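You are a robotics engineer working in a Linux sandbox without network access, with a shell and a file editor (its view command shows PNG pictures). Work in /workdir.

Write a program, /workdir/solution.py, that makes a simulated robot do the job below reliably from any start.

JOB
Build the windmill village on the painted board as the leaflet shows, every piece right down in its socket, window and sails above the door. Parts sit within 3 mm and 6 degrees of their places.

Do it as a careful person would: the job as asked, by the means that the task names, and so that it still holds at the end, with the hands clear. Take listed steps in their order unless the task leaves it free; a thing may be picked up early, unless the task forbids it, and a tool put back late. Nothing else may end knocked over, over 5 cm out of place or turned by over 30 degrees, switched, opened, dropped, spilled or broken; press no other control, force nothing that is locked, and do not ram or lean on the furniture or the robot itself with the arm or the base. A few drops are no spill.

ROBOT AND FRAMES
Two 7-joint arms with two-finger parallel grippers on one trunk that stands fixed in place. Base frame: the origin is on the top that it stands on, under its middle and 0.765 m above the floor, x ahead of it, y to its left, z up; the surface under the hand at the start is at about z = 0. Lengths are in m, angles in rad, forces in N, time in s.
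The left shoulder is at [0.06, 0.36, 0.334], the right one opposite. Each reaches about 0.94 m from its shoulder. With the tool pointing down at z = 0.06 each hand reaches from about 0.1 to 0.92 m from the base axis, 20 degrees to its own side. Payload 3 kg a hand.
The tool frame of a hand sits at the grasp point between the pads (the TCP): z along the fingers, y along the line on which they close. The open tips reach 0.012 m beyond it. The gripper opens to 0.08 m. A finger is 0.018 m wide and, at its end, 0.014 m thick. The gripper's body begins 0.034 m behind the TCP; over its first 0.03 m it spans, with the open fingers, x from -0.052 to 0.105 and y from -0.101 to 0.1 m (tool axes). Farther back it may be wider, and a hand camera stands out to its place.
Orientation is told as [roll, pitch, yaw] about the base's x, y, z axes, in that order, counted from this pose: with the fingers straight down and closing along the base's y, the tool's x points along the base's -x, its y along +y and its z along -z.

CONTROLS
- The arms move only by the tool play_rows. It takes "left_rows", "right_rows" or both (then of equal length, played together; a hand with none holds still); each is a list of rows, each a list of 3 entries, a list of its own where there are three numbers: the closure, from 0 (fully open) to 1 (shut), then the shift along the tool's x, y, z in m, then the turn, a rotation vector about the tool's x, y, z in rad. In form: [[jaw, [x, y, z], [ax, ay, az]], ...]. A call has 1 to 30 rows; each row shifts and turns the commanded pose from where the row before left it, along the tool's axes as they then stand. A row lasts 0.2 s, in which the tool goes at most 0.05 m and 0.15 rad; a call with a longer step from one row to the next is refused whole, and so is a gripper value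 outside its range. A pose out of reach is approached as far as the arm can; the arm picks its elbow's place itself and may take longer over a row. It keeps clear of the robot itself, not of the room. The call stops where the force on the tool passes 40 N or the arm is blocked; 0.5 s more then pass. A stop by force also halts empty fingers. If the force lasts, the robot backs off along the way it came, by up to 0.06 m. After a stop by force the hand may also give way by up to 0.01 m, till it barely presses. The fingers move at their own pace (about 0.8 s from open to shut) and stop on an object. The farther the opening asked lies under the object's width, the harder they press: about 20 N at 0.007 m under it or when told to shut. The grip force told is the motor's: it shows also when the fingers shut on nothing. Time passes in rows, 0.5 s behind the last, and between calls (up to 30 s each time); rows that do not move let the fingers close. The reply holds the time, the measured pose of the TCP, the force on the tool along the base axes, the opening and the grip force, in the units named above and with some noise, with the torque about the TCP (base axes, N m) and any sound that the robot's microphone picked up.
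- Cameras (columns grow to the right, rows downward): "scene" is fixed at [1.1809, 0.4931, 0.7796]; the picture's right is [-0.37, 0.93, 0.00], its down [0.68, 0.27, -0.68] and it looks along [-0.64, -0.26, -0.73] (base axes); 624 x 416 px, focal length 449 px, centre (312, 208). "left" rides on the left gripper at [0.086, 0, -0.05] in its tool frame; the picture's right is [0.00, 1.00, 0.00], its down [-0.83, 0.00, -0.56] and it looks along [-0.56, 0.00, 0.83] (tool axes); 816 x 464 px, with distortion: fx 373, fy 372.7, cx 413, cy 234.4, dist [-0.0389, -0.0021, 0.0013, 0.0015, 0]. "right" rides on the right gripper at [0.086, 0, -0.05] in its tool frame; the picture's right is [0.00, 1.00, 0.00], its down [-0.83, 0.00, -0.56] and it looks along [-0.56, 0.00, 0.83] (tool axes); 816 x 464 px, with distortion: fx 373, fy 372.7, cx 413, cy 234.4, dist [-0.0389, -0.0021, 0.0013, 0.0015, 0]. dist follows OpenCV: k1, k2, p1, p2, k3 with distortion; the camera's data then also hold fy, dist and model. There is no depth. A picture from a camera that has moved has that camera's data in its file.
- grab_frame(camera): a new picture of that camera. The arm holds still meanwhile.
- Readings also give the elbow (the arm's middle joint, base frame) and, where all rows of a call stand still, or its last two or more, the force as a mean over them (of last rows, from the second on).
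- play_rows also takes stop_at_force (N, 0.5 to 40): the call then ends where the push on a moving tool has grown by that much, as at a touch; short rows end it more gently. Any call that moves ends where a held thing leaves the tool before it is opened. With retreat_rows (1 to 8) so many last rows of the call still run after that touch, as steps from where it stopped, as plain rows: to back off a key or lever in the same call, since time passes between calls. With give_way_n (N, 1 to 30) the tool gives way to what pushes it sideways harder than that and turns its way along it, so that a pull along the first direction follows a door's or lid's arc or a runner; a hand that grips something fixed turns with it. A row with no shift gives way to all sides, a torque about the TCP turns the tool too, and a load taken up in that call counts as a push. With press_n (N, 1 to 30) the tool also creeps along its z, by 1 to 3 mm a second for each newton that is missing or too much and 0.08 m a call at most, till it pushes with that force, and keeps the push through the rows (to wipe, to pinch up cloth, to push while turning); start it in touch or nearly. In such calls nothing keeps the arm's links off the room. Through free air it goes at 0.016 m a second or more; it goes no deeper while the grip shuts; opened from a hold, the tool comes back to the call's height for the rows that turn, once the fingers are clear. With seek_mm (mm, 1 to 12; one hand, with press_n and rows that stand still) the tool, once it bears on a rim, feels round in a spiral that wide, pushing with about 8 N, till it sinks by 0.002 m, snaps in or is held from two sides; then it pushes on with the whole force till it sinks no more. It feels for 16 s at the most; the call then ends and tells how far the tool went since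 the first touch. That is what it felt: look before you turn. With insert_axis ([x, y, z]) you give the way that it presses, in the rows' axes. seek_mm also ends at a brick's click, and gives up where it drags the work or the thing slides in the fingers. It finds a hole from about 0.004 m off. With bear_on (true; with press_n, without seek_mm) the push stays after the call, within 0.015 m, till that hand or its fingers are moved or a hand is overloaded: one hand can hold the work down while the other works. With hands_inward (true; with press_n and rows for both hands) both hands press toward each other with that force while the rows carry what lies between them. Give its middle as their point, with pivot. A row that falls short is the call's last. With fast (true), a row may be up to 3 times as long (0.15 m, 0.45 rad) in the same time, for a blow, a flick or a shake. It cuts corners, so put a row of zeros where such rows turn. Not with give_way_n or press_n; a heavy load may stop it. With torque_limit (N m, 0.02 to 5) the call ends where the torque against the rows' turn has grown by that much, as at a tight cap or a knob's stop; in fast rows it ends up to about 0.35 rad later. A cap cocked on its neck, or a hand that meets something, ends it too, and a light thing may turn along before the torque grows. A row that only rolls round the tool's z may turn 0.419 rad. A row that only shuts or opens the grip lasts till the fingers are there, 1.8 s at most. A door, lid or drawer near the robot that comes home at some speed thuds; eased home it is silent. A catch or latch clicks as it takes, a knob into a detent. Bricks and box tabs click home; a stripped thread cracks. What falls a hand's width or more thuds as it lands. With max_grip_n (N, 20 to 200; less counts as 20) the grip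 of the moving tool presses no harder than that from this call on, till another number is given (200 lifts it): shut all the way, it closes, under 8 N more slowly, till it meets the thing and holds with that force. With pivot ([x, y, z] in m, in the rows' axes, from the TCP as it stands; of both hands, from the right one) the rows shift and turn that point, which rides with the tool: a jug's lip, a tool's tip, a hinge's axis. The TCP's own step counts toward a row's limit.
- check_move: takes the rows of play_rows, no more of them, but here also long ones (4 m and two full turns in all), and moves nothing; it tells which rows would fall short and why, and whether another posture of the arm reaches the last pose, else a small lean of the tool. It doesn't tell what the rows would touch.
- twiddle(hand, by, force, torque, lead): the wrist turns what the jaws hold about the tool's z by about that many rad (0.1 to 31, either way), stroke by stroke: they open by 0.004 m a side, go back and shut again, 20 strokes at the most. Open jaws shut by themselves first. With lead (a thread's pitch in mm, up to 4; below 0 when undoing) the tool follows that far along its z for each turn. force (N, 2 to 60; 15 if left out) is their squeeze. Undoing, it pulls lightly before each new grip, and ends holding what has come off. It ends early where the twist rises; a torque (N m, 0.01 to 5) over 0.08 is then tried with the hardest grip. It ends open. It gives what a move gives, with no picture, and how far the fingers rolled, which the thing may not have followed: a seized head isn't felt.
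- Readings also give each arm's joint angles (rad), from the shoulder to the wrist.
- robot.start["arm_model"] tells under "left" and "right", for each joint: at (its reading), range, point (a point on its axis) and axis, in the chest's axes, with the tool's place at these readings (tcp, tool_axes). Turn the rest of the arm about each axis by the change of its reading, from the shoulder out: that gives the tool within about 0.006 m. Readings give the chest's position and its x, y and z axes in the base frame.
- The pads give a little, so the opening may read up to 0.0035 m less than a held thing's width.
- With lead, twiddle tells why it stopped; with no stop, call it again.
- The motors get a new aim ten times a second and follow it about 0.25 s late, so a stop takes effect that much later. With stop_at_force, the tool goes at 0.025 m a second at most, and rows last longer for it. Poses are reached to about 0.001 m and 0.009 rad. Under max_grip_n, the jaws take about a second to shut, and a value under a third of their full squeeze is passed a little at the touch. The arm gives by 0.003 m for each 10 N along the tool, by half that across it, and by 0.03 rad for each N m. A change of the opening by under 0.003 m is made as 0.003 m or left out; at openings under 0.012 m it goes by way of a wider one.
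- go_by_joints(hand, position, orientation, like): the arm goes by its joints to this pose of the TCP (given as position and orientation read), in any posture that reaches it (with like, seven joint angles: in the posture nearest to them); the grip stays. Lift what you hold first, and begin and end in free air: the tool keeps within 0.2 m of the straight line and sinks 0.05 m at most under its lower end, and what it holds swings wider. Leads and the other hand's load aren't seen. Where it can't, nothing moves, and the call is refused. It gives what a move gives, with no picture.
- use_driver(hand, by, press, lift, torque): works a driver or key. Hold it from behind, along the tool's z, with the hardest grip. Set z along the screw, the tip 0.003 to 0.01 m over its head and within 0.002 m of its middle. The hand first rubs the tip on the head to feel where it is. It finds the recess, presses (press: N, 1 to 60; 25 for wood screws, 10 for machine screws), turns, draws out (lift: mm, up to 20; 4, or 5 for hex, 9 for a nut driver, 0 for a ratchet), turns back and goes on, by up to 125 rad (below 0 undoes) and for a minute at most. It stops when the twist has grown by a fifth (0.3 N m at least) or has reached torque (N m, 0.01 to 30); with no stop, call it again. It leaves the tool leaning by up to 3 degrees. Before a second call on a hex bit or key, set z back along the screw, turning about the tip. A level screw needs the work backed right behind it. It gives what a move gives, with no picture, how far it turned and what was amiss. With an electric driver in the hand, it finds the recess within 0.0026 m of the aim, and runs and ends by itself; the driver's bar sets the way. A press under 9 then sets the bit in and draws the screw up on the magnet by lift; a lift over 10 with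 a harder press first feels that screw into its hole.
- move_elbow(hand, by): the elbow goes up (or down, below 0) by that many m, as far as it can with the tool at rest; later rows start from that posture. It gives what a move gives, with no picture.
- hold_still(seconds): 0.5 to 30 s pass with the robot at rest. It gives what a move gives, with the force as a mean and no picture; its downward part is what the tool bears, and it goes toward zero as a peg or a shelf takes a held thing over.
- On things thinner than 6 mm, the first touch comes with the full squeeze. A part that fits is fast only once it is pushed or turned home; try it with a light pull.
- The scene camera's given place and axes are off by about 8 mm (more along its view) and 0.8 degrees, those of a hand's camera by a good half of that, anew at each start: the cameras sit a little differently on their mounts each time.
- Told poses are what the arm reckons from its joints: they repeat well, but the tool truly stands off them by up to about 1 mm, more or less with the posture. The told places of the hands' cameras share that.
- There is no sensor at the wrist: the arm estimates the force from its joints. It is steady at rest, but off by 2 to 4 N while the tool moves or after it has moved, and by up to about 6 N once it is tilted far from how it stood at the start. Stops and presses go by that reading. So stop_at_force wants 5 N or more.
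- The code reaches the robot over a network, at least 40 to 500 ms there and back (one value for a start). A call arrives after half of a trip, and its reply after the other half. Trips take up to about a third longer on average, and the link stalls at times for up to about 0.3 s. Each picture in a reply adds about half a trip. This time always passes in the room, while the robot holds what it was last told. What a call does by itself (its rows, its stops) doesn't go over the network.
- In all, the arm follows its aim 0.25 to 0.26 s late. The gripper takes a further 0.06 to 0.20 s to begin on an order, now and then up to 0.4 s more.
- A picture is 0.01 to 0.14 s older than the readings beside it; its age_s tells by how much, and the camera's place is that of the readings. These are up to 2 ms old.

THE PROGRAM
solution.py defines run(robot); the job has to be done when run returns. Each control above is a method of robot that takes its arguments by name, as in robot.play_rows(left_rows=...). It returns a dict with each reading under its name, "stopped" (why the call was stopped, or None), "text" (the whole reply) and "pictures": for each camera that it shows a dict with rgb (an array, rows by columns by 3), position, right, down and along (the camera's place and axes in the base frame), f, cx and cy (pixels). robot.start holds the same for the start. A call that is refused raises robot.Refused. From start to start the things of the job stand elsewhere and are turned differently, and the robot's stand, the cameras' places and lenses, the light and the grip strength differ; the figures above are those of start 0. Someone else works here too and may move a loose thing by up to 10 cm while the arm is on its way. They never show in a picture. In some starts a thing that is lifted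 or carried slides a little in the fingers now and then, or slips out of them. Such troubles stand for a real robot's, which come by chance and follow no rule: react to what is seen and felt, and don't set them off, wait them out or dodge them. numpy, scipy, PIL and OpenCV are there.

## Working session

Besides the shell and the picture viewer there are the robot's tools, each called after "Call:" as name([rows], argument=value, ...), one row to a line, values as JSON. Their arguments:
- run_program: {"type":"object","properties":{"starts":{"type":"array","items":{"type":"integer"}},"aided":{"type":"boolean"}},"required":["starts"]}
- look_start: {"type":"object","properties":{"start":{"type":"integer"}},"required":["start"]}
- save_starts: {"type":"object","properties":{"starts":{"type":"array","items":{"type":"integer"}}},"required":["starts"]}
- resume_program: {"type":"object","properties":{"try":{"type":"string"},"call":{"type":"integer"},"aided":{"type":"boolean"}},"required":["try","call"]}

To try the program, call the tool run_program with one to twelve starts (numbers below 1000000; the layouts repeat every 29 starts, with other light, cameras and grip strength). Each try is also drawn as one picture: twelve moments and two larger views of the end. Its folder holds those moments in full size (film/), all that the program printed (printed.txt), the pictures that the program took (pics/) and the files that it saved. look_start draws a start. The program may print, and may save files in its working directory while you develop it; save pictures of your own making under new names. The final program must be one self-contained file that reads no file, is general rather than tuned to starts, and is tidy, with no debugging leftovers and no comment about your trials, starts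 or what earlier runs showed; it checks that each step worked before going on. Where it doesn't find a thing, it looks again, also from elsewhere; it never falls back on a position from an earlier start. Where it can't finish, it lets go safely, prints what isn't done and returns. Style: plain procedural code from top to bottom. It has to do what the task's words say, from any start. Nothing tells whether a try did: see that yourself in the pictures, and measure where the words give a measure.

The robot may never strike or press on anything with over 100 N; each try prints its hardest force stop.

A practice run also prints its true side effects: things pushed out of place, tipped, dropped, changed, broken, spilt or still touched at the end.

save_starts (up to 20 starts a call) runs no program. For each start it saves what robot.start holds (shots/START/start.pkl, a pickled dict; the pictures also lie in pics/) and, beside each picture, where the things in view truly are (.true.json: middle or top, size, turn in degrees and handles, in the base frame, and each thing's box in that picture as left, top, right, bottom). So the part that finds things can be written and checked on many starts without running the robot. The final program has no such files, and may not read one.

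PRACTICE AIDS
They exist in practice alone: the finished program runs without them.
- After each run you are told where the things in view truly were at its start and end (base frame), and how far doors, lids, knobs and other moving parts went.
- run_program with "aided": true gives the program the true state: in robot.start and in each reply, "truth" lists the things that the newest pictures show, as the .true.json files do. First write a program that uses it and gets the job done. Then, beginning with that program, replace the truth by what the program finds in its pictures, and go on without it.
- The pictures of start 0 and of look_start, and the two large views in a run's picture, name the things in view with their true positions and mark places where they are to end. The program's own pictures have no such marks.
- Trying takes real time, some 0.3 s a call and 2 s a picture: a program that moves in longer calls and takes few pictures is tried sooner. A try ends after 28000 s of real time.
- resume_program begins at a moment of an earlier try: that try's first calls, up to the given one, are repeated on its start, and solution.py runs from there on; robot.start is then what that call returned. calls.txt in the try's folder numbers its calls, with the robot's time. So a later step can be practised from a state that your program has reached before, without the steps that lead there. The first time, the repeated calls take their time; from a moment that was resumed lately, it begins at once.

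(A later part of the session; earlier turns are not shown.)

```bash
cd /workdir && cat src/f_move.py src/j_plan.py
```

```text
# ---------------------------------------------------------------- moving the arms and taking pictures

def tool_pose(job, hand):
    axes = Rotation.from_euler("xyz", job["reading"][hand + "_orientation"]).as_matrix() @ FINGERS_DOWN
    return pose(axes, job["reading"][hand + "_position"])


def rows_between(start, end, opening, step):
    twist, way = turn_of(inv(start) @ end), end[:3, 3] - start[:3, 3]
    count = max(1, int(np.ceil(max(norm(way) / step, norm(twist) / 0.1))))
    return [[float(1 - opening / OPEN), ((start @ turn(twist * k / count))[:3, :3].T @ way / count).tolist(),
             (twist / count).tolist()] for k in range(count)]


def glide(job, hand, target, step=0.02, **options):
    """Moves the tool in a straight line; False if it was stopped or fell short."""
    rows = rows_between(job["aim"][hand], target, job["opening"][hand], step)
    for first in range(0, len(rows), 30):
        job["reading"] = job["robot"].play_rows(**{hand + "_rows": rows[first:first + 30]}, **options)
        if job["reading"]["stopped"]:
            break
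    got = tool_pose(job, hand)
    arrived = not job["reading"]["stopped"] and norm(got[:3, 3] - target[:3, 3]) < 5 * MM
    way = unit(target[:3, 3] - job["aim"][hand][:3, 3])
    on_line = shift(way * (way @ (got[:3, 3] - target[:3, 3]))) @ target
    astray = norm(on_line[:3, 3] - got[:3, 3]) > 3 * MM or norm(turn_of(inv(got) @ target)) > 0.03
    job["aim"][hand] = target if arrived else got if astray else on_line
    return arrived


def settle(job, hand, target):
    """Brings the tool to a pose, then takes out most of what the joints' friction has left of the way."""
    arrived = glide(job, hand, target, 0.01)
    for _ in range(3):
        miss = target[:3, 3] - tool_pose(job, hand)[:3, 3]
        if not arrived or norm(miss) < 0.45 * MM:
            break
        arrived = glide(job, hand, shift(0.6 * miss) @ job["aim"][hand])
    return arrived


def set_jaws(job, hand, opening, **options):
    job["opening"][hand] = float(np.clip(opening, 0, OPEN))
    rows = rows_between(np.eye(4), np.eye(4), job["opening"][hand], 1) * 2
    job["reading"] = job["robot"].play_rows(**{hand + "_rows": rows}, **options)
    return job["reading"][hand + "_width"]


def swing(job, hand, goal, splits=4):
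    """Moves by the joints, in parts that keep the tool close to a straight line."""
    start, T = joints_of(job, hand), tool_at(hand, goal)
    track = tool_at(hand, np.linspace(start, goal, 15))[:, :3, 3]
    bulge = norm(track - np.linspace(track[0], track[-1], 15), axis=1).max()
    sag = min(track[0, 2], track[-1, 2]) - track[:, 2].min()
    if splits and (bulge > 0.1 or sag > 0.02 or abs(goal - start).max() > 2.2):
        return swing(job, hand, (start + goal) / 2, splits - 1) and swing(job, hand, goal, splits - 1)
    angles = Rotation.from_matrix(T[:3, :3] @ FINGERS_DOWN).as_euler("xyz")
    try:
        job["reading"] = job["robot"].go_by_joints(hand=hand, position=T[:3, 3].tolist(),
                                                   orientation=angles.tolist(), like=goal.tolist())
    except job["robot"].Refused:
        return False
    job["aim"][hand] = tool_pose(job, hand) if job["reading"]["stopped"] else T
    return not job["reading"]["stopped"]


def rise_clear(job, hand, room):
    """Lifts the tool straight up until it and its load are in free air."""
    rises = np.arange(0, 0.3, 0.01)
    tools = np.array([shift(rise * Z) @ job["aim"][hand] for rise in rises])
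    first = in_free_air(tools, room, carried_points(job, hand)).argmax()
    if first:
        glide(job, hand, shift(0.01 * Z) @ tools[first])


def travel(job, hand, goal, room):
    rise_clear(job, hand, room)
    for attempt in range(3):
        stops = route(job, hand, goal, room, attempt > 0)
        if stops is None:
            return False
        if all(swing(job, hand, joints) for joints in stops):
            return True
    return False


def park(job, hand):
    """Folds an arm up over its pedestal, turned away from the work where there is room."""
    room = surroundings(job)
    for away in (1.0, 0.6, 0.3, 0.0, -0.4):
        joints = np.array([-away, -0.85, 0, 2.4, 0, 1.6, 0])
        clear = arm_gap(job, hand, joints[None], room, HAND_COARSE)[0] > 0.03
        roomy = above(room["coarse"], 2, carry(tool_at(hand, joints), HAND_COARSE)).min() > 0.08
        if clear and roomy and travel(job, hand, joints, room):
            return


def take_turn(job, hand):
    """Lets this hand work, with the other one out of its way."""
    if job["working"] != hand:
        job["working"] = hand
        park(job, HANDS[hand == "left"])


def view_of(picture, mount=np.eye(4)):
    lens = np.array([[picture["f"], 0, picture["cx"]], [0, picture.get("fy", picture["f"]), picture["cy"]], [0, 0, 1.0]])
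    axes = Rotation.from_matrix(np.array([picture["right"], picture["down"], picture["along"]]).T).as_matrix()
    image = cv2.undistort(np.asarray(picture["rgb"], np.uint8), lens, np.array(picture.get("dist", np.zeros(5)), float))
    return {"image": image, "lens": lens, "pose": pose(axes, picture["position"]) @ mount,
            "gain": np.ones(3, np.float32), "fingers": []}


def snap(job, hand):
    """A picture from a hand's camera, taken with the arm at rest."""
    job["reading"] = job["robot"].hold_still(seconds=0.5)
    view = view_of(job["robot"].grab_frame(camera=hand)["pictures"][hand], job["mount"].get(hand, np.eye(4)))
    view["tool"] = tool_pose(job, hand)
    view["gain"] = job["gain"].get(hand, view["gain"])
    half = shift(Y * (job["reading"][hand + "_width"] / 2 - 0.5 * MM))
    view["fingers"] = [(FINGER, view["tool"] @ turn(Z * a) @ half) for a in (0, np.pi)]
    return view


def bearing(azimuth, elevation):
    """The way that a camera looks, for a compass angle and an angle below the horizon (degrees)."""
    return turns(2, azimuth * DEG) @ turns(1, elevation * DEG) @ X


def bearings(elevations, every=45):
    return [bearing(a, e) for e in elevations for a in range(0, 360 if e < 90 else 1, every)]


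def camera_poses(target, ways, distances, rolls=range(0, 360, 30)):
    poses = []
    for way, distance, roll in itertools.product(ways, distances, rolls):
        right = unit(np.cross(Z, way + 1e-6 * X))
        poses.append(pose(np.c_[right, np.cross(way, right), way], target - distance * way) @ turn(Z * roll * DEG))
    return np.array(poses)


def bring_camera(job, hand, cameras, costs, room):
    """Takes the hand's camera to the cheapest of these poses that the arm can get to."""
    tools = cameras @ inv(job["camera"][hand] @ job["mount"].get(hand, np.eye(4)))
    points = carry(tools, carried_points(job, hand))
    usable = (above(room["coarse"], 0, points).min(1) > 0.025) & (norm(tools[:, :3, 3] - SHOULDER[hand], axis=1) < 0.93)
    for _ in range(3):
        found = best_posture(job, hand, tools[usable], np.asarray(costs)[usable], room, gap=0.035)
        if found is None:
            return False
        if travel(job, hand, found[1], room):
            return True
        usable[np.flatnonzero(usable)[found[0]]] = False
    return False


# ---------------------------------------------------------------- choosing a grip

PLAY = 13 * MM


def lowest_over(heights, layer, tools, points):
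    """For each tool pose, the least height of its points over a layer of a height map."""
    parts = [above(heights, layer, carry(tools[k:k + 200], points if points.ndim == 2 else points[k:k + 200])).min(1)
             for k in range(0, len(tools), 200)]
    return np.concatenate([np.zeros(0)] + parts)


def clears_piece(shape, up, chosen):
    """Those of the chosen grasps that the open hand can take and leave along a direction in the piece."""
    lying = turned_up(up)
    heights = relief(carry(lying, np.vstack([shape["points"], shape["corners"]])), MM, (1, 4), floor=-1)
    chosen = chosen[shape["grasps"][chosen, :3, 2] @ up < -0.2]
    for points in (HAND_COARSE, HAND_FINE):
        chosen = chosen[lowest_over(heights, 1, lying @ shape["grasps"][chosen], points) > 2.5 * MM]
    fingers = both_fingers(FINGER_FINE, np.minimum(OPEN, shape["widths"][chosen] + PLAY - 4 * MM))
    return chosen[lowest_over(heights, 0, lying @ shape["grasps"][chosen], fingers) > 0.7 * MM]


def crowding(job, hand, room, tools, widths):
    """A cost for how near the hand comes to other things at these poses; infinite where it would touch."""
    costs = np.zeros(len(tools))
    tests = [(FINGER_COARSE, PLAY, 1, 1.5, np.inf), (HAND_COARSE, None, 2, 5, np.inf), (FINGER_FINE, 0, 0, 1, np.inf),
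             (FINGER_FINE, PLAY, 1, 1.5, np.inf), (HAND_FINE, None, 2, 5, np.inf),
             (FINGER_COARSE, PLAY, 2, 3, 0.7), (HAND_COARSE, None, 3, 12, 1)]
    for points, play, layer, margin, cost in tests:
        free = np.flatnonzero(np.isfinite(costs))
        if play is not None:
            points = both_fingers(points, np.minimum(OPEN, widths[free] + play))
        costs[free[lowest_over(room["fine"], layer, tools[free], points) < margin * MM]] += cost
    free = np.flatnonzero(np.isfinite(costs))
    gaps = gap_to_robot(job, hand, carry(tools[free], HAND_COARSE[::6])).min(1, initial=1)
    costs[free] += np.where(gaps > 0.015, np.clip(2 - gaps / 0.025, 0, 2), np.inf)
    return costs


def awkwardness(hand, tools):
    """The strain of the easiest posture for each tool pose; infinite out of reach."""
    costs = np.full(len(tools), np.inf)
    index, joints = postures(hand, tools, 60)
    np.minimum.at(costs, index, strain(joints))
    return costs


def stance_costs(job, hand, room, tools, widths):
    costs = crowding(job, hand, room, tools, widths) + 2 * np.arccos(np.clip(-tools[:, 2, 2], -1, 1)) ** 2
    for failed in job["failed"]:
        costs += 3 * ((abs(tools - failed)[:, :3, :3].max((1, 2)) < 0.3) & (abs(tools - failed)[:, :3, 3].max(1) < 0.02))
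    free = np.isfinite(costs)
    costs[free] += awkwardness(hand, tools[free])
    return costs


def hover_posture(job, hand, tool, way, room, carried):
    """A posture in free air from which the tool gets to its pose against that way, or None."""
    there = best_posture(job, hand, tool[None], [0], room, gap=0.012)
    if there is None:
        return None
    backed = np.array([shift(way * min(d, 0.05) + Z * max(0, d - 0.05)) @ tool for d in np.arange(0.03, 0.26, 0.01)])
    free = in_free_air(shift(-5 * MM * Z) @ backed, room, carried)
    found = best_posture(job, hand, backed[free][:1], [0], room, there[1], gap=0.012)
    return found[1] if found and abs(found[1] - there[1]).max() < 0.9 else None


def seat_of(job, name):
    """Where a piece belongs: over what it stands on as that is, and turned as the board is."""
    shape = job["kit"][name]
    if shape["on"] is None:
        return job["board"] @ shape["seat"]
    seat = job["poses"][shape["on"]] @ shape["seat"]
    return pose(job["board"][:3, :3], seat[:3, 3]) if shape["mark"] else seat


def way_out(job, name):
    """The direction in which a piece lifts off: along its axis where it may stand in a hole, else straight up."""
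    T, seat = job["poses"][name], seat_of(job, name)
    if norm(T[:3, 3] - seat[:3, 3]) < 0.015 and T[:3, 2] @ seat[:3, 2] > 0.95:
        return seat[:3, 2]
    return T[:3, 2] if np.cos(12 * DEG) < T[2, 2] < np.cos(3 * DEG) else Z


def pick_costs(job, hand, name):
    """The cost of each grasp on a piece as it lies."""
    shape, T = job["kit"][name], job["poses"][name]
    costs = np.full(len(shape["grasps"]), np.inf)
    chosen = clears_piece(shape, way_out(job, name) @ T[:3, :3], np.arange(len(costs)))
    costs[chosen] = stance_costs(job, hand, surroundings(job, name), T @ shape["grasps"][chosen], shape["widths"][chosen])
    return costs + shape["costs"]


def pick_posture(job, hand, name, grasp, room):
    shape = job["kit"][name]
    return hover_posture(job, hand, job["poses"][name] @ shape["grasps"][grasp], way_out(job, name), room,
                         hand_points(shape["widths"][grasp] + PLAY))


def spins_of(shape):
    return np.array([turn(Z * 2 * np.pi * k / shape["alike"]) for k in range(shape["alike"])])


def plan_seating(job, hand, name, socket, at_pick):
    """A grasp that serves both where the piece lies and in a socket, with the piece's spin there; or None."""
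    shape, seat = job["kit"][name], seat_of(job, socket)
    room, whole = surroundings(job, name), surroundings(job)
    chosen = clears_piece(shape, Z, np.flatnonzero(np.isfinite(at_pick)))
    spins = spins_of(shape)
    spin, grasp = (grid.ravel() for grid in np.meshgrid(np.arange(len(spins)), chosen))
    spun = spins[spin] @ shape["grasps"][grasp]
    _, first, same = np.unique((spun + 1e-7).round(4).reshape(-1, 16) + 0, axis=0, return_index=True, return_inverse=True)
    at_seat = stance_costs(job, hand, room, seat @ spun[first], shape["widths"][grasp[first]])
    if shape["mark"]:
        at_seat += 1.5 * (1 + spun[first, 1, 0])
    costs = at_pick[grasp] + at_seat[same]
    for _ in range(80):
        if not np.isfinite(costs).any():
            break
        k = costs.argmin()
        load = hand_points(shape["widths"][grasp[k]], shape, inv(shape["grasps"][grasp[k]]))
        if pick_posture(job, hand, name, grasp[k], whole) is None:
            at_pick[grasp[k]] = costs[grasp == grasp[k]] = np.inf
        elif hover_posture(job, hand, seat @ spun[k], seat[:3, 2], room, load) is None:
            costs[same == same[k]] = np.inf
        else:
            return {"grasp": grasp[k], "socket": socket, "spin": spins[spin[k]]}
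    return None


def free_spots(job, hand, room, radius):
    """Places on the bare table with that much room round them, the handiest first."""
    spots = carry(job["board"], box(np.arange(-0.4, 0.4, 0.02), np.arange(-0.4, 0.3, 0.02), (0,))) * (1, 1, 0)
    things = room["fine"]["corner"] + np.argwhere(room["fine"]["layers"][0] > 6 * MM) * room["fine"]["cell"]
    space = cKDTree(things).query(spots[:, :2], [12])[0][:, 0]
    seen = np.vstack([job["clutter"], carry(job["board"], BOARD_POINTS)])[:, :2]
    ways = lathe([(1, 0)], 24)[:, :2]
    inside = (np.percentile(seen @ ways.T, 99.5, axis=0) - spots[:, :2] @ ways.T).min(1)
    costs = norm(spots - job["board"][:3, 3], axis=1) - 3 * np.minimum(space, 0.11) - 2 * np.minimum(inside, 0.12)
    for side in (hand, nearer_hand(job["board"][:3, 3])):
        costs += 3 * np.maximum(0, abs(norm(spots[:, :2] - SHOULDER[side][:2], axis=1) - 0.5) - 0.13)
    kept = []
    for k in np.argsort(costs):
        if space[k] > radius and inside[k] > 0.06 and all(norm(spots[k] - other) > 0.035 for other in kept):
            kept.append(spots[k])
    return kept[:8]


def plan_resting(job, hand, name, at_pick):
    """A way to lay the piece on a free spot, as nearly upright as can be; or None."""
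    shape = job["kit"][name]
    room, whole = surroundings(job, name), surroundings(job)
    spots = free_spots(job, hand, room, shape["radius"] + 5 * MM)
    leans = np.array([pose(FINGERS_DOWN) @ turn(Y * a * DEG) for a in np.arange(-75, 76, 7.5)])
    lean, grasp = (grid.ravel() for grid in np.meshgrid(np.arange(len(leans)), np.flatnonzero(np.isfinite(at_pick))))
    if not spots or not len(grasp):
        return None
    laid = leans[lean] @ inv(shape["grasps"][grasp])
    lowest = (laid[:, 2, :3] @ shape["hull"].T).min(1) + laid[:, 2, 3]
    under_hand = np.minimum(carry(leans, HAND_FINE)[..., 2].min(1) - 8 * MM, carry(leans, FINGER_FINE)[..., 2].min(1) - 3 * MM)
    up = UPS.query(laid[:, 2, :3])[1]
    rest = shape["rest"][up]
    tipping = np.arccos(np.clip((laid[:, 2, :3] * UPS.data[rest]).sum(1), -1, 1))
    costs = (at_pick[grasp] + 2 * np.arccos(-leans[lean, 2, 2]) ** 2 + 12 * np.arccos(UPS.data[rest, 2])
             + 5 * tipping + 150 * (shape["heights"][up] - shape["heights"][rest]))
    costs[under_hand[lean] < lowest] = np.inf
    places = np.array([shift(spot) @ turn(Z * a * DEG) for spot in spots for a in range(0, 360, 30)])
    for _ in range(150):
        k = costs.argmin()
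        if np.isinf(costs[k]):
            break
        costs[k] = np.inf
        if not len(clears_piece(shape, laid[k, 2, :3], grasp[k:k + 1])):
            continue
        if pick_posture(job, hand, name, grasp[k], whole) is None:
            costs[grasp == grasp[k]] = np.inf
            continue
        poses, held = places @ shift(-Z * lowest[k]) @ laid[k], shape["grasps"][grasp[k]]
        there = stance_costs(job, hand, room, poses @ held, np.full(len(poses), shape["widths"][grasp[k]]))
        there += np.arange(len(poses)) // 12 * 0.3 + 0.5 * job["chance"].random(len(poses))
        load = hand_points(shape["widths"][grasp[k]], shape, inv(held))
        for n in np.argsort(there)[:4]:
            if np.isfinite(there[n]) and hover_posture(job, hand, poses[n] @ held, Z, room, load) is not None:
                return {"grasp": grasp[k], "socket": None, "pose": poses[n]}
    return None


def plan_move(job, hand, name):
    """The next move for a piece: to its seat, else to where it can be gripped anew. A tree may wait in a free hole."""
    at_pick = pick_costs(job, hand, name)
    spare = [tree for tree in TREES if name in TREES and tree != name and tree not in job["seated"]]
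    for socket in [name] + spare * int(job["poses"][name][2, 2] < 0.9):
        plan = plan_seating(job, hand, name, socket, at_pick) if name not in job["unmarked"] else None
        if plan:
            return plan
    return plan_resting(job, hand, name, at_pick)
```

```bash
cd /workdir && cat src/k_work.py dev/hooks.py
```

```text
# ---------------------------------------------------------------- looking closely

def neighbours(job, name, point):
    """The board and the other pieces that may hide something near a point."""
    return [(BOARD_BULK, job["board"])] + [(job["kit"][other], T) for other, T in job["poses"].items()
                                           if other != name and norm(T[:3, 3] - point) < 0.2]


def move_board(job, board):
    """Takes a new pose of the board, and with it of all that stands on it."""
    for name, T in job["poses"].items():
        if (abs(carry(inv(job["board"]), T[:3, 3])[:2]) < BOARD_HALF * MM).all():
            job["poses"][name] = board @ inv(job["board"]) @ T
    job["board"] = board


def follow_board(job, view):
    seen = board_seen(job, view)
    if seen is not None:
        move_board(job, seen)
    return seen is not None


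def tied_to_board(job, view):
    """The view with its pose taken from the board's paint, where that shows."""
    seen = board_seen(job, view)
    if seen is None:
        return view
    change = job["board"] @ inv(seen)
    return dict(view, pose=change @ view["pose"], fingers=[(shape, change @ T) for shape, T in view["fingers"]])


def find_board(job, hand):
    """Looks at the whole board from above, in case that it has been moved."""
    for distance in (0.28, 0.38):
        cameras = camera_poses(job["board"][:3, 3], bearings((60, 75, 90)), (distance,))
        if bring_camera(job, hand, cameras, 8 * (1 + cameras[:, 2, 2]), surroundings(job)):
            view = snap(job, hand)
            if follow_board(job, view):
                return True
            seen = board_seen(dict(job, board=spot_board(view, job["board"][:3, 3], 0.3)[0]), view, 30)
            if seen is not None:
                move_board(job, seen)
                return follow_board(job, view)
    return False


def view_from_new_side(job, hand, name, views):
    """One more close view of a piece, from a side that these views leave out; or None."""
    shape, T = job["kit"][name], job["poses"][name]
    middle = carry(T, shape["middle"])
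    near = 0.11 + 1.2 * shape["radius"]
    ways = np.array(bearings((35, 50, 65), 30))
    costs = 1.5 * abs(ways[:, 2] + 0.7)
    for view in views:
        costs += 4 * np.maximum(0, ways @ unit(middle - view["pose"][:3, 3]) - (0.0 if name in job["unmarked"] else 0.45))
    if shape["mark"] and not views:
        costs -= ways @ T[:3, 1]
    for other in neighbours(job, name, middle):
        costs += [4 * hidden_by(*other, middle - near * way, carry(T, shape["points"][:30])).mean() for way in ways]
    cameras = camera_poses(middle, ways, (near, near + 0.05, near + 0.12), range(0, 360, 45))
    costs = np.repeat(costs, len(cameras) // len(ways)) + 12 * norm(cameras[:, :3, 3] - middle, axis=1)
    if not bring_camera(job, hand, cameras, 3 * costs, surroundings(job)):
        return None
    view = snap(job, hand)
    return tied_to_board(job, view) if (abs(carry(inv(job["board"]), middle)[:2]) < BOARD_HALF * MM).all() else view


def look_closely(job, hand, name):
    """Measures a piece's pose from several sides; False if it is not there."""
    shape, views, score = job["kit"][name], [], 0
    for _ in range(5):
        view = view_from_new_side(job, hand, name, views)
        if view is None:
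            break
        views.append(view)
        if len(views) < 2:
            continue
        others = neighbours(job, name, job["poses"][name][:3, 3])
        T, score = best_fit(shape, views, loose_belief(shape, job["poses"][name], 2.5, 5), others, job["chance"], 6)
        if shape["mark"]:
            T, clarity = face_mark(shape, T, views, others)
            T, score = best_fit(shape, views, belief(T, T, 1.5, (2, 2, 5)), others, job["chance"], 4)
            (job["unmarked"].discard if clarity > 0.2 else job["unmarked"].add)(name)
        if score > SEEN:
            job["poses"][name] = T
        if (name not in job["unmarked"]) if score > SEEN else len(views) > 2:
            break
    return score > SEEN


def seat_error(job, name):
    """How far a piece is from its seat: (sideways, along the socket, angle)."""
    shape = job["kit"][name]
    off = inv(seat_of(job, name)) @ job["poses"][name]
    angle = min(norm(turn_of(off @ spin)) for spin in spins_of(shape))
    return norm(off[:2, 3]), off[2, 3], np.arccos(min(1, off[2, 2])) if shape["alike"] == ROUND else angle


def sits_well(job, name):
    aside, proud, angle = seat_error(job, name)
    return aside < 2.5 * MM and abs(proud) < 2 * MM and angle < 3.5 * DEG


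# ---------------------------------------------------------------- picking up and setting down

SEEN = 0.58
TOUCH = 7


def holding(job):
    held = job["held"]
    return job["reading"][held["hand"] + "_width"] > max(1.5 * MM, held["width"] - 12 * MM)


def see_held(job, view):
    """Measures how the piece sits in the fingers, as it may have slid."""
    held = job["held"]
    shape, T = job["kit"][held["name"]], view["tool"] @ held["pose"]
    sliding = belief(T, view["tool"], (4, 0.7, 4), (3, 8, 4))
    followed = follow_skin(shape, *held["first seen"], view, sliding) if shape["ragged"] else None
    if followed is not None:
        held["pose"] = inv(view["tool"]) @ followed
        return True
    others = neighbours(job, held["name"], T[:3, 3])
    still = best_fit(shape, [view], belief(T, view["tool"], 0.5, 1.5), others, job["chance"], 1)
    slid = best_fit(shape, [view], sliding, others, job["chance"], 12)
    T, score = slid if slid[1] > still[1] + 0.04 else still
    held["pose"] = inv(view["tool"]) @ T
    return score > SEEN - 0.1


def reaches(job, hand, target):
    rows = rows_between(job["aim"][hand], target, job["opening"][hand], 0.02)
    return "fall short" not in " ".join(job["robot"].check_move(**{hand + "_rows": rows}))


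def back_off(job, hand, way):
    glide(job, hand, shift(0.035 * way) @ job["aim"][hand], 0.008)


def pick(job, hand, name, grasp):
    """Takes a piece up, after a last look that it still lies there."""
    shape, way, room = job["kit"][name], way_out(job, name), surroundings(job)
    hold, width = shape["grasps"][grasp], shape["widths"][grasp]
    joints = pick_posture(job, hand, name, grasp, room)
    set_jaws(job, hand, width + PLAY)
    if joints is None or not travel(job, hand, joints, room) or not reaches(job, hand, job["poses"][name] @ hold):
        job["failed"].append(job["poses"][name] @ hold)
        return False
    others = neighbours(job, name, job["poses"][name][:3, 3])
    T, score = best_fit(shape, [snap(job, hand)], loose_belief(shape, job["poses"][name], 0.7, 0.3), others, job["chance"], 3)
    if score < SEEN - 0.05:
        return False
    glide(job, hand, shift(way * (way @ (job["aim"][hand] - T @ hold)[:3, 3])) @ T @ hold)
    if glide(job, hand, T @ hold, 0.005, stop_at_force=TOUCH + 2) and settle(job, hand, T @ hold):
        view = snap(job, hand)
        T = fit_edges(shape, T, [view], loose_belief(shape, T, 0.5, 0.2), others, (5, 3))[0]
        gripped = set_jaws(job, hand, 0)
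        if abs(gripped - width) < 6 * MM and gripped > 1.5 * MM:
            job["held"] = {"hand": hand, "name": name, "pose": inv(tool_pose(job, hand)) @ T, "width": gripped,
                           "first seen": (T, view)}
            del job["poses"][name]
            see_held(job, snap(job, hand))
            back_off(job, hand, way)
            return True
        set_jaws(job, hand, max(width, gripped) + PLAY)
    job["failed"].append(T @ hold)
    back_off(job, hand, way)
    return False


def let_go(job, way):
    held, job["held"] = job["held"], None
    job["poses"][held["name"]] = tool_pose(job, held["hand"]) @ held["pose"]
    set_jaws(job, held["hand"], held["width"] + PLAY)
    back_off(job, held["hand"], way)


def carry_over(job, goal, way):
    """Brings the held piece to free air over a goal."""
    hand, room = job["held"]["hand"], surroundings(job)
    joints = hover_posture(job, hand, goal @ inv(job["held"]["pose"]), way, room, carried_points(job, hand))
    return joints is not None and travel(job, hand, joints, room) and holding(job)


def lay_down(job, goal):
    """Lowers the held piece onto the table till it touches."""
    held = job["held"]
    hand = held["hand"]
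    if not carry_over(job, goal, Z):
        return False
    tool = goal @ inv(held["pose"])
    see_held(job, snap(job, hand))
    tool = shift(-Z * carry(tool @ held["pose"], job["kit"][held["name"]]["hull"])[:, 2].min()) @ tool
    if glide(job, hand, shift(Z * 4 * MM) @ tool, 0.005, stop_at_force=TOUCH + 2):
        glide(job, hand, shift(-Z * MM) @ tool, 0.001, stop_at_force=TOUCH)
    let_go(job, Z)
    return True


def line_up(job, plan, gap, aside):
    """Steers the held piece by sight to a gap over its socket."""
    held = job["held"]
    hand, depth = held["hand"], job["kit"][held["name"]]["depth"]
    for _ in range(4):
        target = seat_of(job, plan["socket"]) @ shift(aside + Z * (depth + gap)) @ plan["spin"] @ inv(held["pose"])
        change = inv(tool_pose(job, hand) @ held["pose"]) @ target @ held["pose"]
        if norm(change[:3, 3]) < 0.5 * MM and norm(turn_of(change)) < 0.8 * DEG:
            break
        if norm(change[:3, 3]) > 5 * MM and not glide(job, hand, target, 0.005, stop_at_force=TOUCH + 2):
            return False
        settle(job, hand, target)
        view = snap(job, hand)
        follow_board(job, view)
        if not holding(job) or not see_held(job, view):
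            return False
    return True


def insert(job, plan):
    """Sets the held piece into its socket, trying a little to each side if it lands on the rim."""
    held = job["held"]
    hand = held["hand"]
    for _ in range(3):
        seat = seat_of(job, plan["socket"]) @ plan["spin"]
        expected = seat @ inv(held["pose"])
        if not carry_over(job, seat, seat[:3, 2]):
            return False
        view = snap(job, hand)
        if not see_held(job, view) or not (follow_board(job, view) or find_board(job, hand)):
            return False
        change = inv(expected) @ seat_of(job, plan["socket"]) @ plan["spin"] @ inv(held["pose"])
        if norm(change[:3, 3]) < 6 * MM and norm((view["tool"] - tool_pose(job, hand))[:3, 3]) < 2 * MM:
            break
    else:
        return False
    for aside in np.vstack([np.zeros((2, 3)), lathe([(1.5 * MM, 0)], 4), lathe([(2.8 * MM, 0)], 6)]):
        if not line_up(job, plan, 4 * MM, aside):
            break
        seat = seat_of(job, plan["socket"])
        way = seat[:3, 2]
        left = (tool_pose(job, hand) @ held["pose"] - seat)[:3, 3] @ way
        glide(job, hand, shift(-way * (left + OVERSHOOT)) @ job["aim"][hand], 0.0012, stop_at_force=TOUCH)
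        see_held(job, snap(job, hand))
        if (tool_pose(job, hand) @ held["pose"] - seat)[:3, 3] @ way < job["kit"][held["name"]]["depth"] - 3.5 * MM:
            let_go(job, way)
            return True
        glide(job, hand, shift(way * 6 * MM) @ job["aim"][hand], 0.003)
    back_off(job, hand, seat[:3, 2])
    return False


OVERSHOOT = 6 * MM


def move_piece(job, hand, name, plan):
    """Carries out a plan. A piece that can't be set down as planned is laid back; one that slips out is sought."""
    came_from = job["poses"][name]
    if not pick(job, hand, name, plan["grasp"]):
        return
    if insert(job, plan) if plan["socket"] else lay_down(job, plan["pose"]):
        return
    if not (holding(job) and lay_down(job, came_from)):
        let_go(job, Z)


def set_piece(job, name):
    """Looks, moves and looks again till a piece is seen to sit in its place."""
    for _ in range(10):
        if name not in job["poses"] and not search(job, name, None):
            return False
        place = job["poses"][name][:3, 3]
        hands = sorted(HANDS, key=lambda hand: reach_to(hand, job["board"][:3, 3]) + 5 * max(0.75, reach_to(hand, place)))
        for hand in hands:
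            if not make_ready(job, hand):
                continue
            if not look_closely(job, hand, name) and hand == hands[0]:
                job["refuted"][name].append(job["poses"][name])
                search(job, name, place)
                break
            if sits_well(job, name):
                return True
            plan = plan_move(job, hand, name)
            if plan:
                move_piece(job, hand, name, plan)
                break
        else:
            survey(job, place * (1, 1, 0) + lathe([(0.06, 0)], 2), [])
    return False


# ---------------------------------------------------------------- the job

def begin(robot):
    job = {"robot": robot, "reading": robot.start, "chance": np.random.default_rng(0), "kit": build_kit(),
           "working": None, "held": None, "opening": dict.fromkeys(HANDS, OPEN), "mount": {}, "gain": {},
           "poses": {}, "seated": [], "failed": [], "unmarked": set(), "clutter": np.zeros((0, 3)), "tall": np.zeros((0, 3))}
    job["refuted"] = {name: [] for name in job["kit"]}
    job["aim"] = {hand: tool_pose(job, hand) for hand in HANDS}
    job["camera"] = {hand: inv(job["aim"][hand]) @ view_of(robot.start["pictures"][hand])["pose"] for hand in HANDS}
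    job["board"] = spot_board(view_of(robot.start["pictures"]["scene"]), (0.55, 0), 0.55)[0]
    for hand in HANDS:
        glide(job, hand, shift(Z * (0.38 - job["aim"][hand][2, 3])) @ job["aim"][hand])
    look_around(job, "left")
    return job


def run(robot):
    job = begin(robot)
    for name in job["kit"]:
        if name not in job["seated"] and set_piece(job, name):
            job["seated"].append(name)
    for hand in HANDS:
        park(job, hand)


# ======== DEV HOOKS (not in final)
import time as _time, pickle as _pickle, os as _os, traceback as _tb
np.set_printoptions(precision=1,suppress=True,linewidth=200)
_t0=_time.time(); _S={'n':0,'ov':0,'job':None}
class _Done(BaseException): pass
def _log(*a):
    with open('log.txt','a') as f: print('%4d c%d'%(_time.time()-_t0,_S['n']),*a,file=f)
def _six(T): return ' '.join('%.1f'%v for v in np.r_[T[:3,3]*1000,turn_of(T)/DEG])
def _tilt(T): return round(np.arccos(np.clip(T[2,2],-1,1))/DEG)
class _Robot:
    def __init__(s,r): s._r=r; s.start=r.start; s.Refused=r.Refused
    def __getattr__(s,n):
        f=getattr(s._r,n)
        def g(**k):
            try: out=f(**k)
            except s.Refused as e: _log('   REFUSED',n,str(e)[:150]); raise
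            if n!='check_move': _S['n']+=1
            elif 'fall short' in ' '.join(out): _log('   SHORT',out['text'][:300])
            if out.get('stopped'):
                h=k.get('hand') or ('left' if 'left_rows' in k else 'right')
                j=_S['job'];hd=j and j['held']
                d=inv(seat_of(j,hd['name']))@tool_pose({'reading':out},h)@hd['pose'] if hd else None
                _log('   touch' if 'changed by as' in out['stopped'] else '   STOP '+n+' '+out['stopped'][:120],d[:3,3]*1000 if hd and norm(d[:3,3])<.04 else np.array(out[h+'_position'])*1000)
            for key in out:
                if 'sound' in key or 'heard' in key: _log('   SOUND',n,out[key])
            return out
        return g
def _overlay(view,shape,T,text,size=300):
    c,d=project(view,carry(T,shape['middle'])); r=shape['radius']*1.15*view['lens'][0,0]/d;k=size/(2*r)
    A=np.array([[k,0,size/2-k*c[0]],[0,k,size/2-k*c[1]]])
    if view['pose'][2,1]>0: A=np.array([[-1,0,size],[0,-1,size]])@np.vstack([A,[0,0,1]])
    im=cv2.warpAffine(np.ascontiguousarray(view['image'][:,:,::-1]),A,(size,size),flags=cv2.INTER_CUBIC)
    rims,b=outline(view,shape,T,[],250)
    for p in project(view,carry(T,rims[:,0]))[0]@A[:,:2].T+A[:,2]: cv2.circle(im,(int(p[0]*16),int(p[1]*16)),12,(0,255,0),-1,cv2.LINE_AA,4)
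    for cc,t in (((0,0,0),3),((255,255,255),1)): cv2.putText(im,text,(3,14),0,.45,cc,t)
    return im
def _wrap(name,after,before=None):
    f=globals()[name]
    def g(*a,**k):
        b=before(*a,**k) if before else None
        r=f(*a,**k)
        try: after(r,b,*a,**k)
        except Exception: _log('hook error',name,_tb.format_exc()[-300:])
        return r
    globals()[name]=g
def _keep(kind,name,shape,T,views,score):
    _os.makedirs('ov',exist_ok=True)
    for i,v in enumerate(views): cv2.imwrite('ov/%04d_%d_%s_%s.jpg'%(_S['n'],i,kind,name.replace(' ','')),_overlay(v,shape,T,'c%d %s %.2f'%(_S['n'],kind,score)))
    small=[dict(v,image=cv2.imencode('.jpg',v['image'],[1,97])[1],fingers=[t for _,t in v['fingers']]) for v in views]
    _pickle.dump((name,T,small,dict(_S['job']['poses']),_S['job']['board']),open('ov/%04d_%s_%s.pkl'%(_S['n'],kind,name.replace(' ','')),'wb'))
def _a(r,b,shape,views,prior,*a): _S['prev']=_S.get('fit'); _S['fit']=(r[0],r[1],views,prior)
_wrap('best_fit',_a)
def _a(r,b,job,hand,name):
    T,s,views,_=_S['fit']; _keep('look',name,job['kit'][name],T,views,s); e=seat_error(job,name)
    _log(' look',hand[0],name,r,'%.2f'%s,len(views),'mid',carry(T,job['kit'][name]['middle'])*1000,'tilt',_tilt(T),'UNMARKED'*(name in job['unmarked']),'err %.1f %.1f %.1f'%(e[0]/MM,e[1]/MM,e[2]/DEG) if e[0]<.02 else '')
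_wrap('look_closely',_a)
def _a(r,b,job,view):
    h=job['held']; _keep('held',h['name'],job['kit'][h['name']],view['tool']@h['pose'],[view],_S['prev'][1])
    d=h['pose']@inv(b)
    if not r or norm(d[:3,3])>_OPT.get('quiet',1)*.001 or norm(turn_of(d))>_OPT.get('quiet',1)*1.2*DEG:
        _log('   held',r,'%.2f %.2f'%(_S['prev'][1],_S['fit'][1]) if _S['fit'][2][0] is view else 'skin','d',_six(d),'w %.1f'%(job['reading'][h['hand']+'_width']*1000))
_wrap('see_held',_a,lambda job,view:job['held']['pose'].copy())
def _a(r,b,job,view):
    d=inv(b)@job['board']
    if not r or norm(d[:3,3])>.0015: _log('   board',r,_six(d))
_wrap('follow_board',_a,lambda job,view:job['board'])
def _a(r,b,job,hand,name):
    if not r:
        _pickle.dump({k:v for k,v in job.items() if k not in('robot','kit')},open('noplan%d.pkl'%_S['n'],'wb')); return _log('  NO PLAN',hand,name)
    sh=job['kit'][name];G=sh['grasps'][r['grasp']];T=seat_of(job,r['socket'])@r['spin'] if r['socket'] else r['pose']
    _log('  plan',hand[0],r['socket'] or 'rest %s t%d'%(T[:2,3]*1000,_tilt(T)),'w',round(sh['widths'][r['grasp']]*1000),'at',G[:3,3]*1000,'tilts',180-_tilt(job['poses'][name]@G),180-_tilt(T@G))
_wrap('plan_move',_a)
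_wrap('pick',lambda r,b,job,hand,*a: r or _log('  PICK FAILED fit %.2f'%_S['fit'][1]))
_wrap('insert',lambda r,b,*a: r or _log('  INSERT FAILED'))
_wrap('lay_down',lambda r,b,*a: r or _log('  LAY FAILED'))
_wrap('travel',lambda r,b,*a: r or _log('  TRAVEL FAILED'))
_wrap('find_board',lambda r,b,*a: _log('  FIND BOARD',r))
def _b(job,way):
    h=job['held']; d=inv(seat_of(job,h['name']))@tool_pose(job,h['hand'])@h['pose']
    if norm(d[:3,3])<.03: _log('   release at',_six(d))
    if _OPT.get('press') and norm(d[:3,3])<.03:
        job['reading']=job['robot'].play_rows(**{h['hand']+'_rows':[[1,[0,0,0],[0,0,0]]]*10},press_n=18,insert_axis=(-way@job['aim'][h['hand']][:3,:3]).tolist())
        _log('   pressed',job['reading']['text'][-200:].replace(chr(10),' ') if 'click' in job['reading']['text'] else '');see_held(job,snap(job,h['hand']))
        _log('   after press',_six(inv(seat_of(job,h['name']))@tool_pose(job,h['hand'])@h['pose']))
_wrap('let_go',lambda *a:0,_b)
_wrap('calibrate',lambda r,b,job,hand: _log('calibrate',hand,r,r and _six(job['mount'][hand]),'board',_six(job['board'])))
def _a(r,b,job,scans,names):
    _log('recognise',len(scans),'scans; missing',[n for n in names if n not in job['poses']])
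    if len(names)>3 or any(n not in job['poses'] for n in names): _pickle.dump(({k:v for k,v in job.items() if k not in('robot','kit')},[(v,c.astype(np.float32)) for v,c in scans]),open('scan%d.pkl'%_S['n'],'wb'))
_wrap('recognise',_a)
def _b(job,name):
    _pickle.dump({k:v for k,v in job.items() if k not in('robot','kit')},open('job%d.pkl'%_S['n'],'wb')); _log('==',name); _S['t']=_time.time()
    if name==_OPT.get('until'): raise _Done()
_wrap('set_piece',lambda r,b,job,name: r or _log('GAVE UP',name),_b)
def _b(*a):
    if _time.time()-_S.get('t',_t0)>_OPT.get('limit',900): _log('TIME LIMIT'); raise _Done()
_wrap('snap',lambda *a:0,_b)
_begin=begin
def begin(robot):
    if 'job' in _OPT:
        job=_pickle.load(open(_OPT['job'],'rb')); job.update(robot=robot,kit=build_kit()); _S['n']=int(_OPT['job'].split('job')[-1][:-4])
    else: job=_begin(robot)
    _S['job']=job
    return job
_run=run
def run(robot):
    try: _run(_Robot(robot))
    except _Done: pass
    except Exception: _log(_tb.format_exc()); raise
    _log('end')
```

```bash
cd /workdir && cat src/i_find.py; cat dev/dbg.py dev/ed.py dev/ov.py
```

```text
# ---------------------------------------------------------------- finding the pieces in coloured points

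def attitudes(shape):
    """Directions in a piece that may point up, the likely ones first, leaving out those that look alike."""
    kept = []
    spins = turns(2, np.linspace(0, 2 * np.pi, ROUND if shape["mark"] else shape["alike"], endpoint=False))
    for k, up in enumerate([Z] + [comes_to_rest(shape, up) for up in sphere(30)] + list(sphere(150))):
        if all((spins @ up @ other).max() < np.cos((12 if k <= 30 else 22) * DEG) for other in kept):
            kept.append(up)
    return kept


def top_skin(shape, T):
    """Samples of what shows of a piece from above, and points just outside its plan, in the piece's frame."""
    points = carry(T, shape["points"])
    order = np.argsort(-points[:, 2])
    top = order[thin_out(points[order] * (1, 1, 0), 3 * MM)]
    beside = (points[top, None] + lathe([(7 * MM, 0)], 8)).reshape(-1, 3)
    beside = beside[cKDTree(points[top, :2]).query(beside[:, :2])[0] > 6.5 * MM]
    return at_most(top, 70), carry(inv(T), at_most(beside, 30))


def plan_of(cloud):
    """A cloud as seen from above: in each cell its top's colour and the span of the tops round about."""
    corner = cloud[:, :2].min(0) - 0.02
    cloud = cloud[np.argsort(cloud[:, 2])]
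    cells = ((cloud[:, :2] - corner) / (2 * MM)).astype(int)
    grid = np.full((*(cells.max(0) + 10), 4), -1, np.float32)
    grid[tuple(cells.T)] = cloud[:, 2:]
    around = np.ones((3, 3), np.uint8)
    return {"corner": corner, "high": cv2.dilate(grid[..., 0], around), "colour": np.maximum(grid[..., 1:], 0),
            "low": cv2.erode(np.where(grid[..., 0] > -1, grid[..., 0], np.float32(1)), around)}


def plan_match(plan, paints, paint, points, beside):
    """For stacks of samples on a piece and beside it, how well the plan bears them out."""
    def cells(places):
        found = ((places[..., :2] - plan["corner"]) * (0.5 / MM)).astype(np.int32)
        return tuple(np.clip(found[..., k], 0, plan["high"].shape[k] - 1) for k in (0, 1))

    at, z = cells(points), points[..., 2]
    off = np.maximum(z - plan["high"][at], plan["low"][at] - z)
    fits = np.clip(1.1 - off / (7 * MM), -0.5, 1)
    fits = np.where(plan["high"][at] > -1, np.minimum(fits, fits * (0.25 + 0.75 * paints[(*at, paint)])), 0.25)
    at = cells(beside)
    goes_on = (plan["low"][at] > np.maximum(beside[..., 2] - 5 * MM, 21 * MM)) * (0.3 + 0.7 * paints[at].max(-1))
    return fits.mean(-1) - 0.7 * goes_on.mean(-1)


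def candidates(shape, cloud, plan, chance):
    """The poses at which a piece best explains a part of the cloud, with their scores."""
    palette, paint = np.unique(shape["colours"], axis=0, return_inverse=True)
    paints = np.dstack([cv2.dilate(likeness(plan["colour"], colour) ** 0.5, np.ones((2, 2))) for colour in palette])
    raised = cloud[cloud[:, 2] > 14 * MM]
    raised = raised[thin_out(raised[:, :3], 4 * MM)]
    suits = likeness(raised[:, None, 3:], palette) > 0.1
    spins = turns(2, np.arange(0, 2 * np.pi, 10 * MM / shape["radius"]))
    found = []
    for up in attitudes(shape):
        lying = turned_up(up)
        top, beside = top_skin(shape, lying)
        samples = np.vstack([shape["points"][top], beside])
        heights = shape["points"][top] @ up - (shape["hull"] @ up).min()

        def match(poses):
            return plan_match(plan, paints, paint[top], *np.split(carry(poses, samples), [len(top)], axis=1))

        poses = []
        for k in at_most(np.argsort(-heights)[2:len(top) // 2], 3):
            floor = raised[:, 2] - heights[k]
            anchors = at_most(raised[suits[:, paint[top[k]]] & (floor > -5 * MM) & (floor < 23 * MM), :3], 300)
            stack = np.tile(np.eye(4), (len(anchors), len(spins), 1, 1))
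            stack[..., :3, :3] = spins @ lying[:3, :3]
            stack[..., :3, 3] = anchors[:, None] - stack[..., :3, :3] @ samples[k]
            poses.append(stack.reshape(-1, 4, 4))
        poses = np.vstack(poses)
        scores = match(poses)
        for _ in range(3):
            if not len(scores) or scores.max() < 0.25:
                break
            T = poses[scores.argmax()]
            scores[norm(carry(poses, shape["middle"][None])[:, 0] - carry(T, shape["middle"]), axis=1) < 0.02] = -1
            for spread in (1, 0.6, 0.3):
                nudges = np.tile(np.eye(4), (80, 1, 1))
                nudges[1:, :3, :3] = Rotation.from_rotvec(chance.normal(0, spread * 3 * MM / shape["radius"], (79, 3))).as_matrix()
                nudges[1:, :3, 3] = chance.normal(0, spread * 2 * MM, (79, 3))
                tries = T @ shift(shape["middle"]) @ nudges @ shift(-shape["middle"])
                T = tries[match(tries).argmax()]
            found.append((match(T[None])[0], T))
    return found


def face_mark(shape, T, views, others=()):
    """Spins a round piece till its door, window or axle block lies on that colour: (pose, how clearly)."""
    spun = [T @ turn(Z * a * DEG) for a in range(0, 360, 6)]
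    matches = np.array([colour_match(shape, each, views, others, shape["mark"]) for each in spun])
    scores = matches[:, 0] * matches[:, 1] / (matches[:, 1] + 8)
    return spun[scores.argmax()], scores.max()


def likelihood(shape, T):
    """A bonus for a pose in which the piece would stay, and a penalty for one under the table."""
    up = T[2, :3]
    sunk = max(0, -carry(T, shape["hull"])[:, 2].min() - 2 * MM) / (10 * MM)
    return 0.2 * (up[2] > np.cos(12 * DEG)) + 0.1 * (up @ comes_to_rest(shape, up) > np.cos(12 * DEG)) - sunk


def judge(shape, T, views):
    """Fits a guess to the views: (score, pose)."""
    T, edges = fit_edges(shape, T, views, loose_belief(shape, T, 3, 8), reaches=(7, 4, 3))
    if shape["mark"]:
        T = face_mark(shape, T, views)[0]
        T, edges = fit_edges(shape, T, views, loose_belief(shape, T, 2, 4), reaches=(3,))
    return 1.5 * edges + 0.5 * colour_match(shape, T, views)[0] + likelihood(shape, T), T


def views_on(scans, point):
    """Of each nearby scan the view that shows a point best, and further views where these are few."""
    ranked = []
    for views, _ in scans:
        showing = [view for view in views if in_sight(view, point + sphere(6) * 0.015, []).all()]
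        showing.sort(key=lambda view: -unit(point - view["pose"][:3, 3]) @ view["pose"][:3, 2])
        ranked += [(norm(point - view["pose"][:3, 3]) + 0.3 * k, view) for k, view in enumerate(showing)]
    return [view for _, view in sorted(ranked, key=lambda entry: entry[0])[:4]]


def same_pose(shape, T, other):
    return T[:3, 2] @ other[:3, 2] > 0.9 and shape["tree"].query(carry(inv(T) @ other, shape["points"][:60]))[0].max() < 6 * MM


def squared_up(shape, T):
    """The pose turned upright or onto a flat, if it is nearly so."""
    for up in (Z, comes_to_rest(shape, T[2, :3])):
        if up @ T[2, :3] > np.cos(15 * DEG):
            middle = carry(T, shape["middle"])
            return shift(middle) @ turned_up(T[:3, :3] @ up) @ shift(-middle) @ T
    return T


def on_board(job, points):
    local = carry(inv(job["board"]), points)
    return (abs(local[:, :2]) < BOARD_HALF * MM + 7 * MM).all(1) & (abs(local[:, 2] + 3 * MM) < 9 * MM)


def on_piece(shape, T, points, distance):
    return np.isfinite(shape["tree"].query(carry(inv(T), points), distance_upper_bound=distance)[0])


def on_pieces(job, points, distance):
    near = np.zeros(len(points), bool)
    for name, T in job["poses"].items():
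        near |= on_piece(job["kit"][name], T, points, distance)
    return near


def recognise(job, scans, names):
    """Finds these pieces in the scans, the surest first, and notes their poses."""
    cloud = np.vstack([points for _, points in scans])
    plan = plan_of(cloud)
    cloud = cloud[~on_board(job, cloud[:, :3]) & ~on_pieces(job, cloud[:, :3], 7 * MM)]
    guesses = []
    for name in names:
        shape, tried = job["kit"][name], []
        found = candidates(shape, cloud, plan, job["chance"])
        for score, T in sorted(found, key=lambda entry: -entry[0] - likelihood(shape, entry[1])):
            T = squared_up(shape, T)
            if len(tried) < 8 and not any(same_pose(shape, T, other) for other in tried):
                tried.append(T)
                fit, T = judge(shape, T, views_on(scans, carry(T, shape["middle"])))
                doubts = sum(same_pose(shape, T, other) for other in job["refuted"][name])
                guesses.append((score + fit - 0.3 * doubts, name, T))
    for score, name, T in sorted(guesses, key=lambda entry: -entry[0]):
        skin = carry(T, job["kit"][name]["points"][:200])
        if score > 1.8 and name not in job["poses"] and on_pieces(job, skin, 5 * MM).mean() < 0.15:
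            job["poses"][name] = T


def note_clutter(job, scans):
    """Keeps the heights of all else that the scans show, in place of what was known there."""
    cloud = np.vstack([points for _, points in scans])
    cloud = cloud[~on_board(job, cloud[:, :3])]
    for name, T in job["poses"].items():
        shape = job["kit"][name]
        in_holder = T[2, 2] > 0.95 and comes_to_rest(shape, Z)[2] < 0.95
        near = on_piece(shape, T, cloud[:, :3], 10 * MM) & (cloud[:, 2] > 30 * MM * in_holder)
        cloud[near, 2] = np.minimum(cloud[near, 2], min(10 * MM, carry(T, shape["hull"])[:, 2].min()))
    tops = relief(cloud[:, :3], 2 * MM, (0,), floor=-1)
    heights = cv2.morphologyEx(cv2.medianBlur(tops["layers"][0], 5), cv2.MORPH_OPEN, np.ones((3, 3), np.uint8))
    cells = np.argwhere(heights > -1)
    kept = job["clutter"]
    for views, _ in scans:
        kept = kept[~in_sight(views[0], kept, []) | (norm(kept - views[0]["pose"][:3, 3], axis=1) > 0.4)]
    job["clutter"] = np.vstack([kept, np.c_[tops["corner"] + (cells + 0.5) * tops["cell"], heights[tuple(cells.T)]]])


def survey(job, spots, names):
    """Scans the table at these spots and looks there for the pieces named."""
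    scans = []
    for spot in sorted(spots, key=lambda spot: nearer_hand(spot) != job["working"]):
        hand = nearer_hand(spot)
        if 0.1 < reach_to(hand, spot) < 0.95 and make_ready(job, hand):
            scans.append(scan(job, hand, spot))
    scans = [found for found in scans if found and len(found[1])]
    if scans:
        for name in names:
            job["poses"].pop(name, None)
        recognise(job, scans, names)
        note_clutter(job, scans)


def search(job, name, last_seen):
    """Looks for a piece where it was last seen, then round the board, then farther out."""
    job["poses"].pop(name, None)
    if last_seen is not None:
        survey(job, last_seen * (1, 1, 0) + lathe([(0.06, 0)], 3), [name])
    loose = [other for other in job["kit"] if other not in job["seated"]]
    for xs, ys in (((-0.26, 0, 0.27), (-0.22, -0.1, 0.03)), ((-0.42, -0.21, 0, 0.21, 0.42), (-0.32, -0.12, 0.08))):
        if name not in job["poses"]:
            survey(job, carry(job["board"], box(xs, ys, (0,))), loose)
    return name in job["poses"]


import glob,pickle,time,sys,os
for f in sorted(glob.glob('/workdir/src/*.py')): exec(compile(open(f).read(),f,'exec'))
np.set_printoptions(precision=2, suppress=True, linewidth=170)
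from off import sheet, grid
def overlay(view,items,centre=None,size=370,radius=None,text=''):
    shape,T=items[0]
    c,d=project(view,carry(T,shape['middle']) if centre is None else centre)
    r=(radius or shape['radius'])*1.1*view['lens'][0,0]/d;k=size/(2*r)
    A=np.array([[k,0,size/2-k*c[0]],[0,k,size/2-k*c[1]]])
    if view['pose'][2,1]>0: A=np.array([[-1,0,size],[0,-1,size]])@np.vstack([A,[0,0,1]])
    im=cv2.warpAffine(np.ascontiguousarray(view['image'][:,:,::-1]),A,(size,size),flags=cv2.INTER_CUBIC)
    for (shape,T),col in zip(items,[(0,255,0),(255,0,255),(255,255,0),(0,255,255)]*5):
        rims,b=outline(view,shape,T,[],500)
        for p,bb in zip(project(view,carry(T,rims[:,0]))[0]@A[:,:2].T+A[:,2],b):
            cv2.circle(im,(int(p[0]*16),int(p[1]*16)),14,col,-1,cv2.LINE_AA,4)
    for cc,t in (((0,0,0),3),((255,255,255),1)): cv2.putText(im,text,(3,14),0,.45,cc,t)
    return im
import json
def loadpic(path,mount=np.eye(4)):
    p=json.load(open(path[:-4]+'.json')); p['rgb']=cv2.imread(path)[:,:,::-1]
    return view_of(p,mount)
def truth_of(start):
    out={}
    for f in glob.glob(f'/workdir/shots/{start}/pics/*.true.json'):
        for t in json.load(open(f))['things']: out[t['name']]=t
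    return out
def topmap(cloud,px=.0012,zmax=.09,lo=None,hi=None):
    lo=cloud[:,:2].min(0) if lo is None else np.array(lo); hi=cloud[:,:2].max(0) if hi is None else np.array(hi)
    w,h=((hi-lo)/px).astype(int)+2
    a=np.zeros((h,w,3),np.uint8);b=a.copy()
    c=cloud[((cloud[:,:2]>lo)&(cloud[:,:2]<hi)).all(1)];c=c[np.argsort(c[:,2])]
    cm=cv2.applyColorMap(np.arange(256,dtype=np.uint8)[None],cv2.COLORMAP_TURBO)[0]
    u=((c[:,0]-lo[0])/px).astype(int);v=((hi[1]-c[:,1])/px).astype(int)
    for du,dv in ((1,1),(0,1),(1,0),(0,0)):
        if c.shape[1]>3: a[v+dv,u+du]=np.clip(c[:,5:2:-1],0,255)
        b[v+dv,u+du]=cm[np.clip((c[:,2]+.005)/zmax*255,0,255).astype(int)]
    return a,b
TRUE={"tower foot":"mill tower foot","tower top":"mill tower top","olive tree":"little olive tree","donkey":"clay donkey"}
def vs_truth(shape,T,t):
    return np.r_[(carry(T,shape['middle'])-t['centre'])*1000,np.arccos(np.clip(T[2,2],-1,1))/DEG-t['tilt'],(np.arctan2(T[1,0],T[0,0])/DEG-t['yaw']+180)%360-180].round(1)
import os
os.chdir('/workdir/src')
def sub(p,a,b,new):
    s=open(p).read();i=s.index(a);j=s.index(b,i) if b else len(s);open(p,'w').write(s[:i]+new+s[j:])
def rep(p,a,b):
    s=open(p).read();assert a in s,(p,a);open(p,'w').write(s.replace(a,b))
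import sys,glob,cv2,os
sys.path.insert(0,'/workdir/dev')
from off import sheet
run,pat=sys.argv[1],sys.argv[2]; lo,hi=(int(v) for v in sys.argv[3:5]) if len(sys.argv)>4 else (0,99999)
fs=[f for f in sorted(glob.glob(f'/workdir/runs/{run}/ov/*{pat}*.jpg')) if lo<=int(os.path.basename(f)[:4])<=hi]
n=int(sys.argv[5]) if len(sys.argv)>5 else 20
if len(fs)>n: fs=[fs[round(i*(len(fs)-1)/(n-1))] for i in range(n)]
sheet([cv2.imread(f) for f in fs],5)
```

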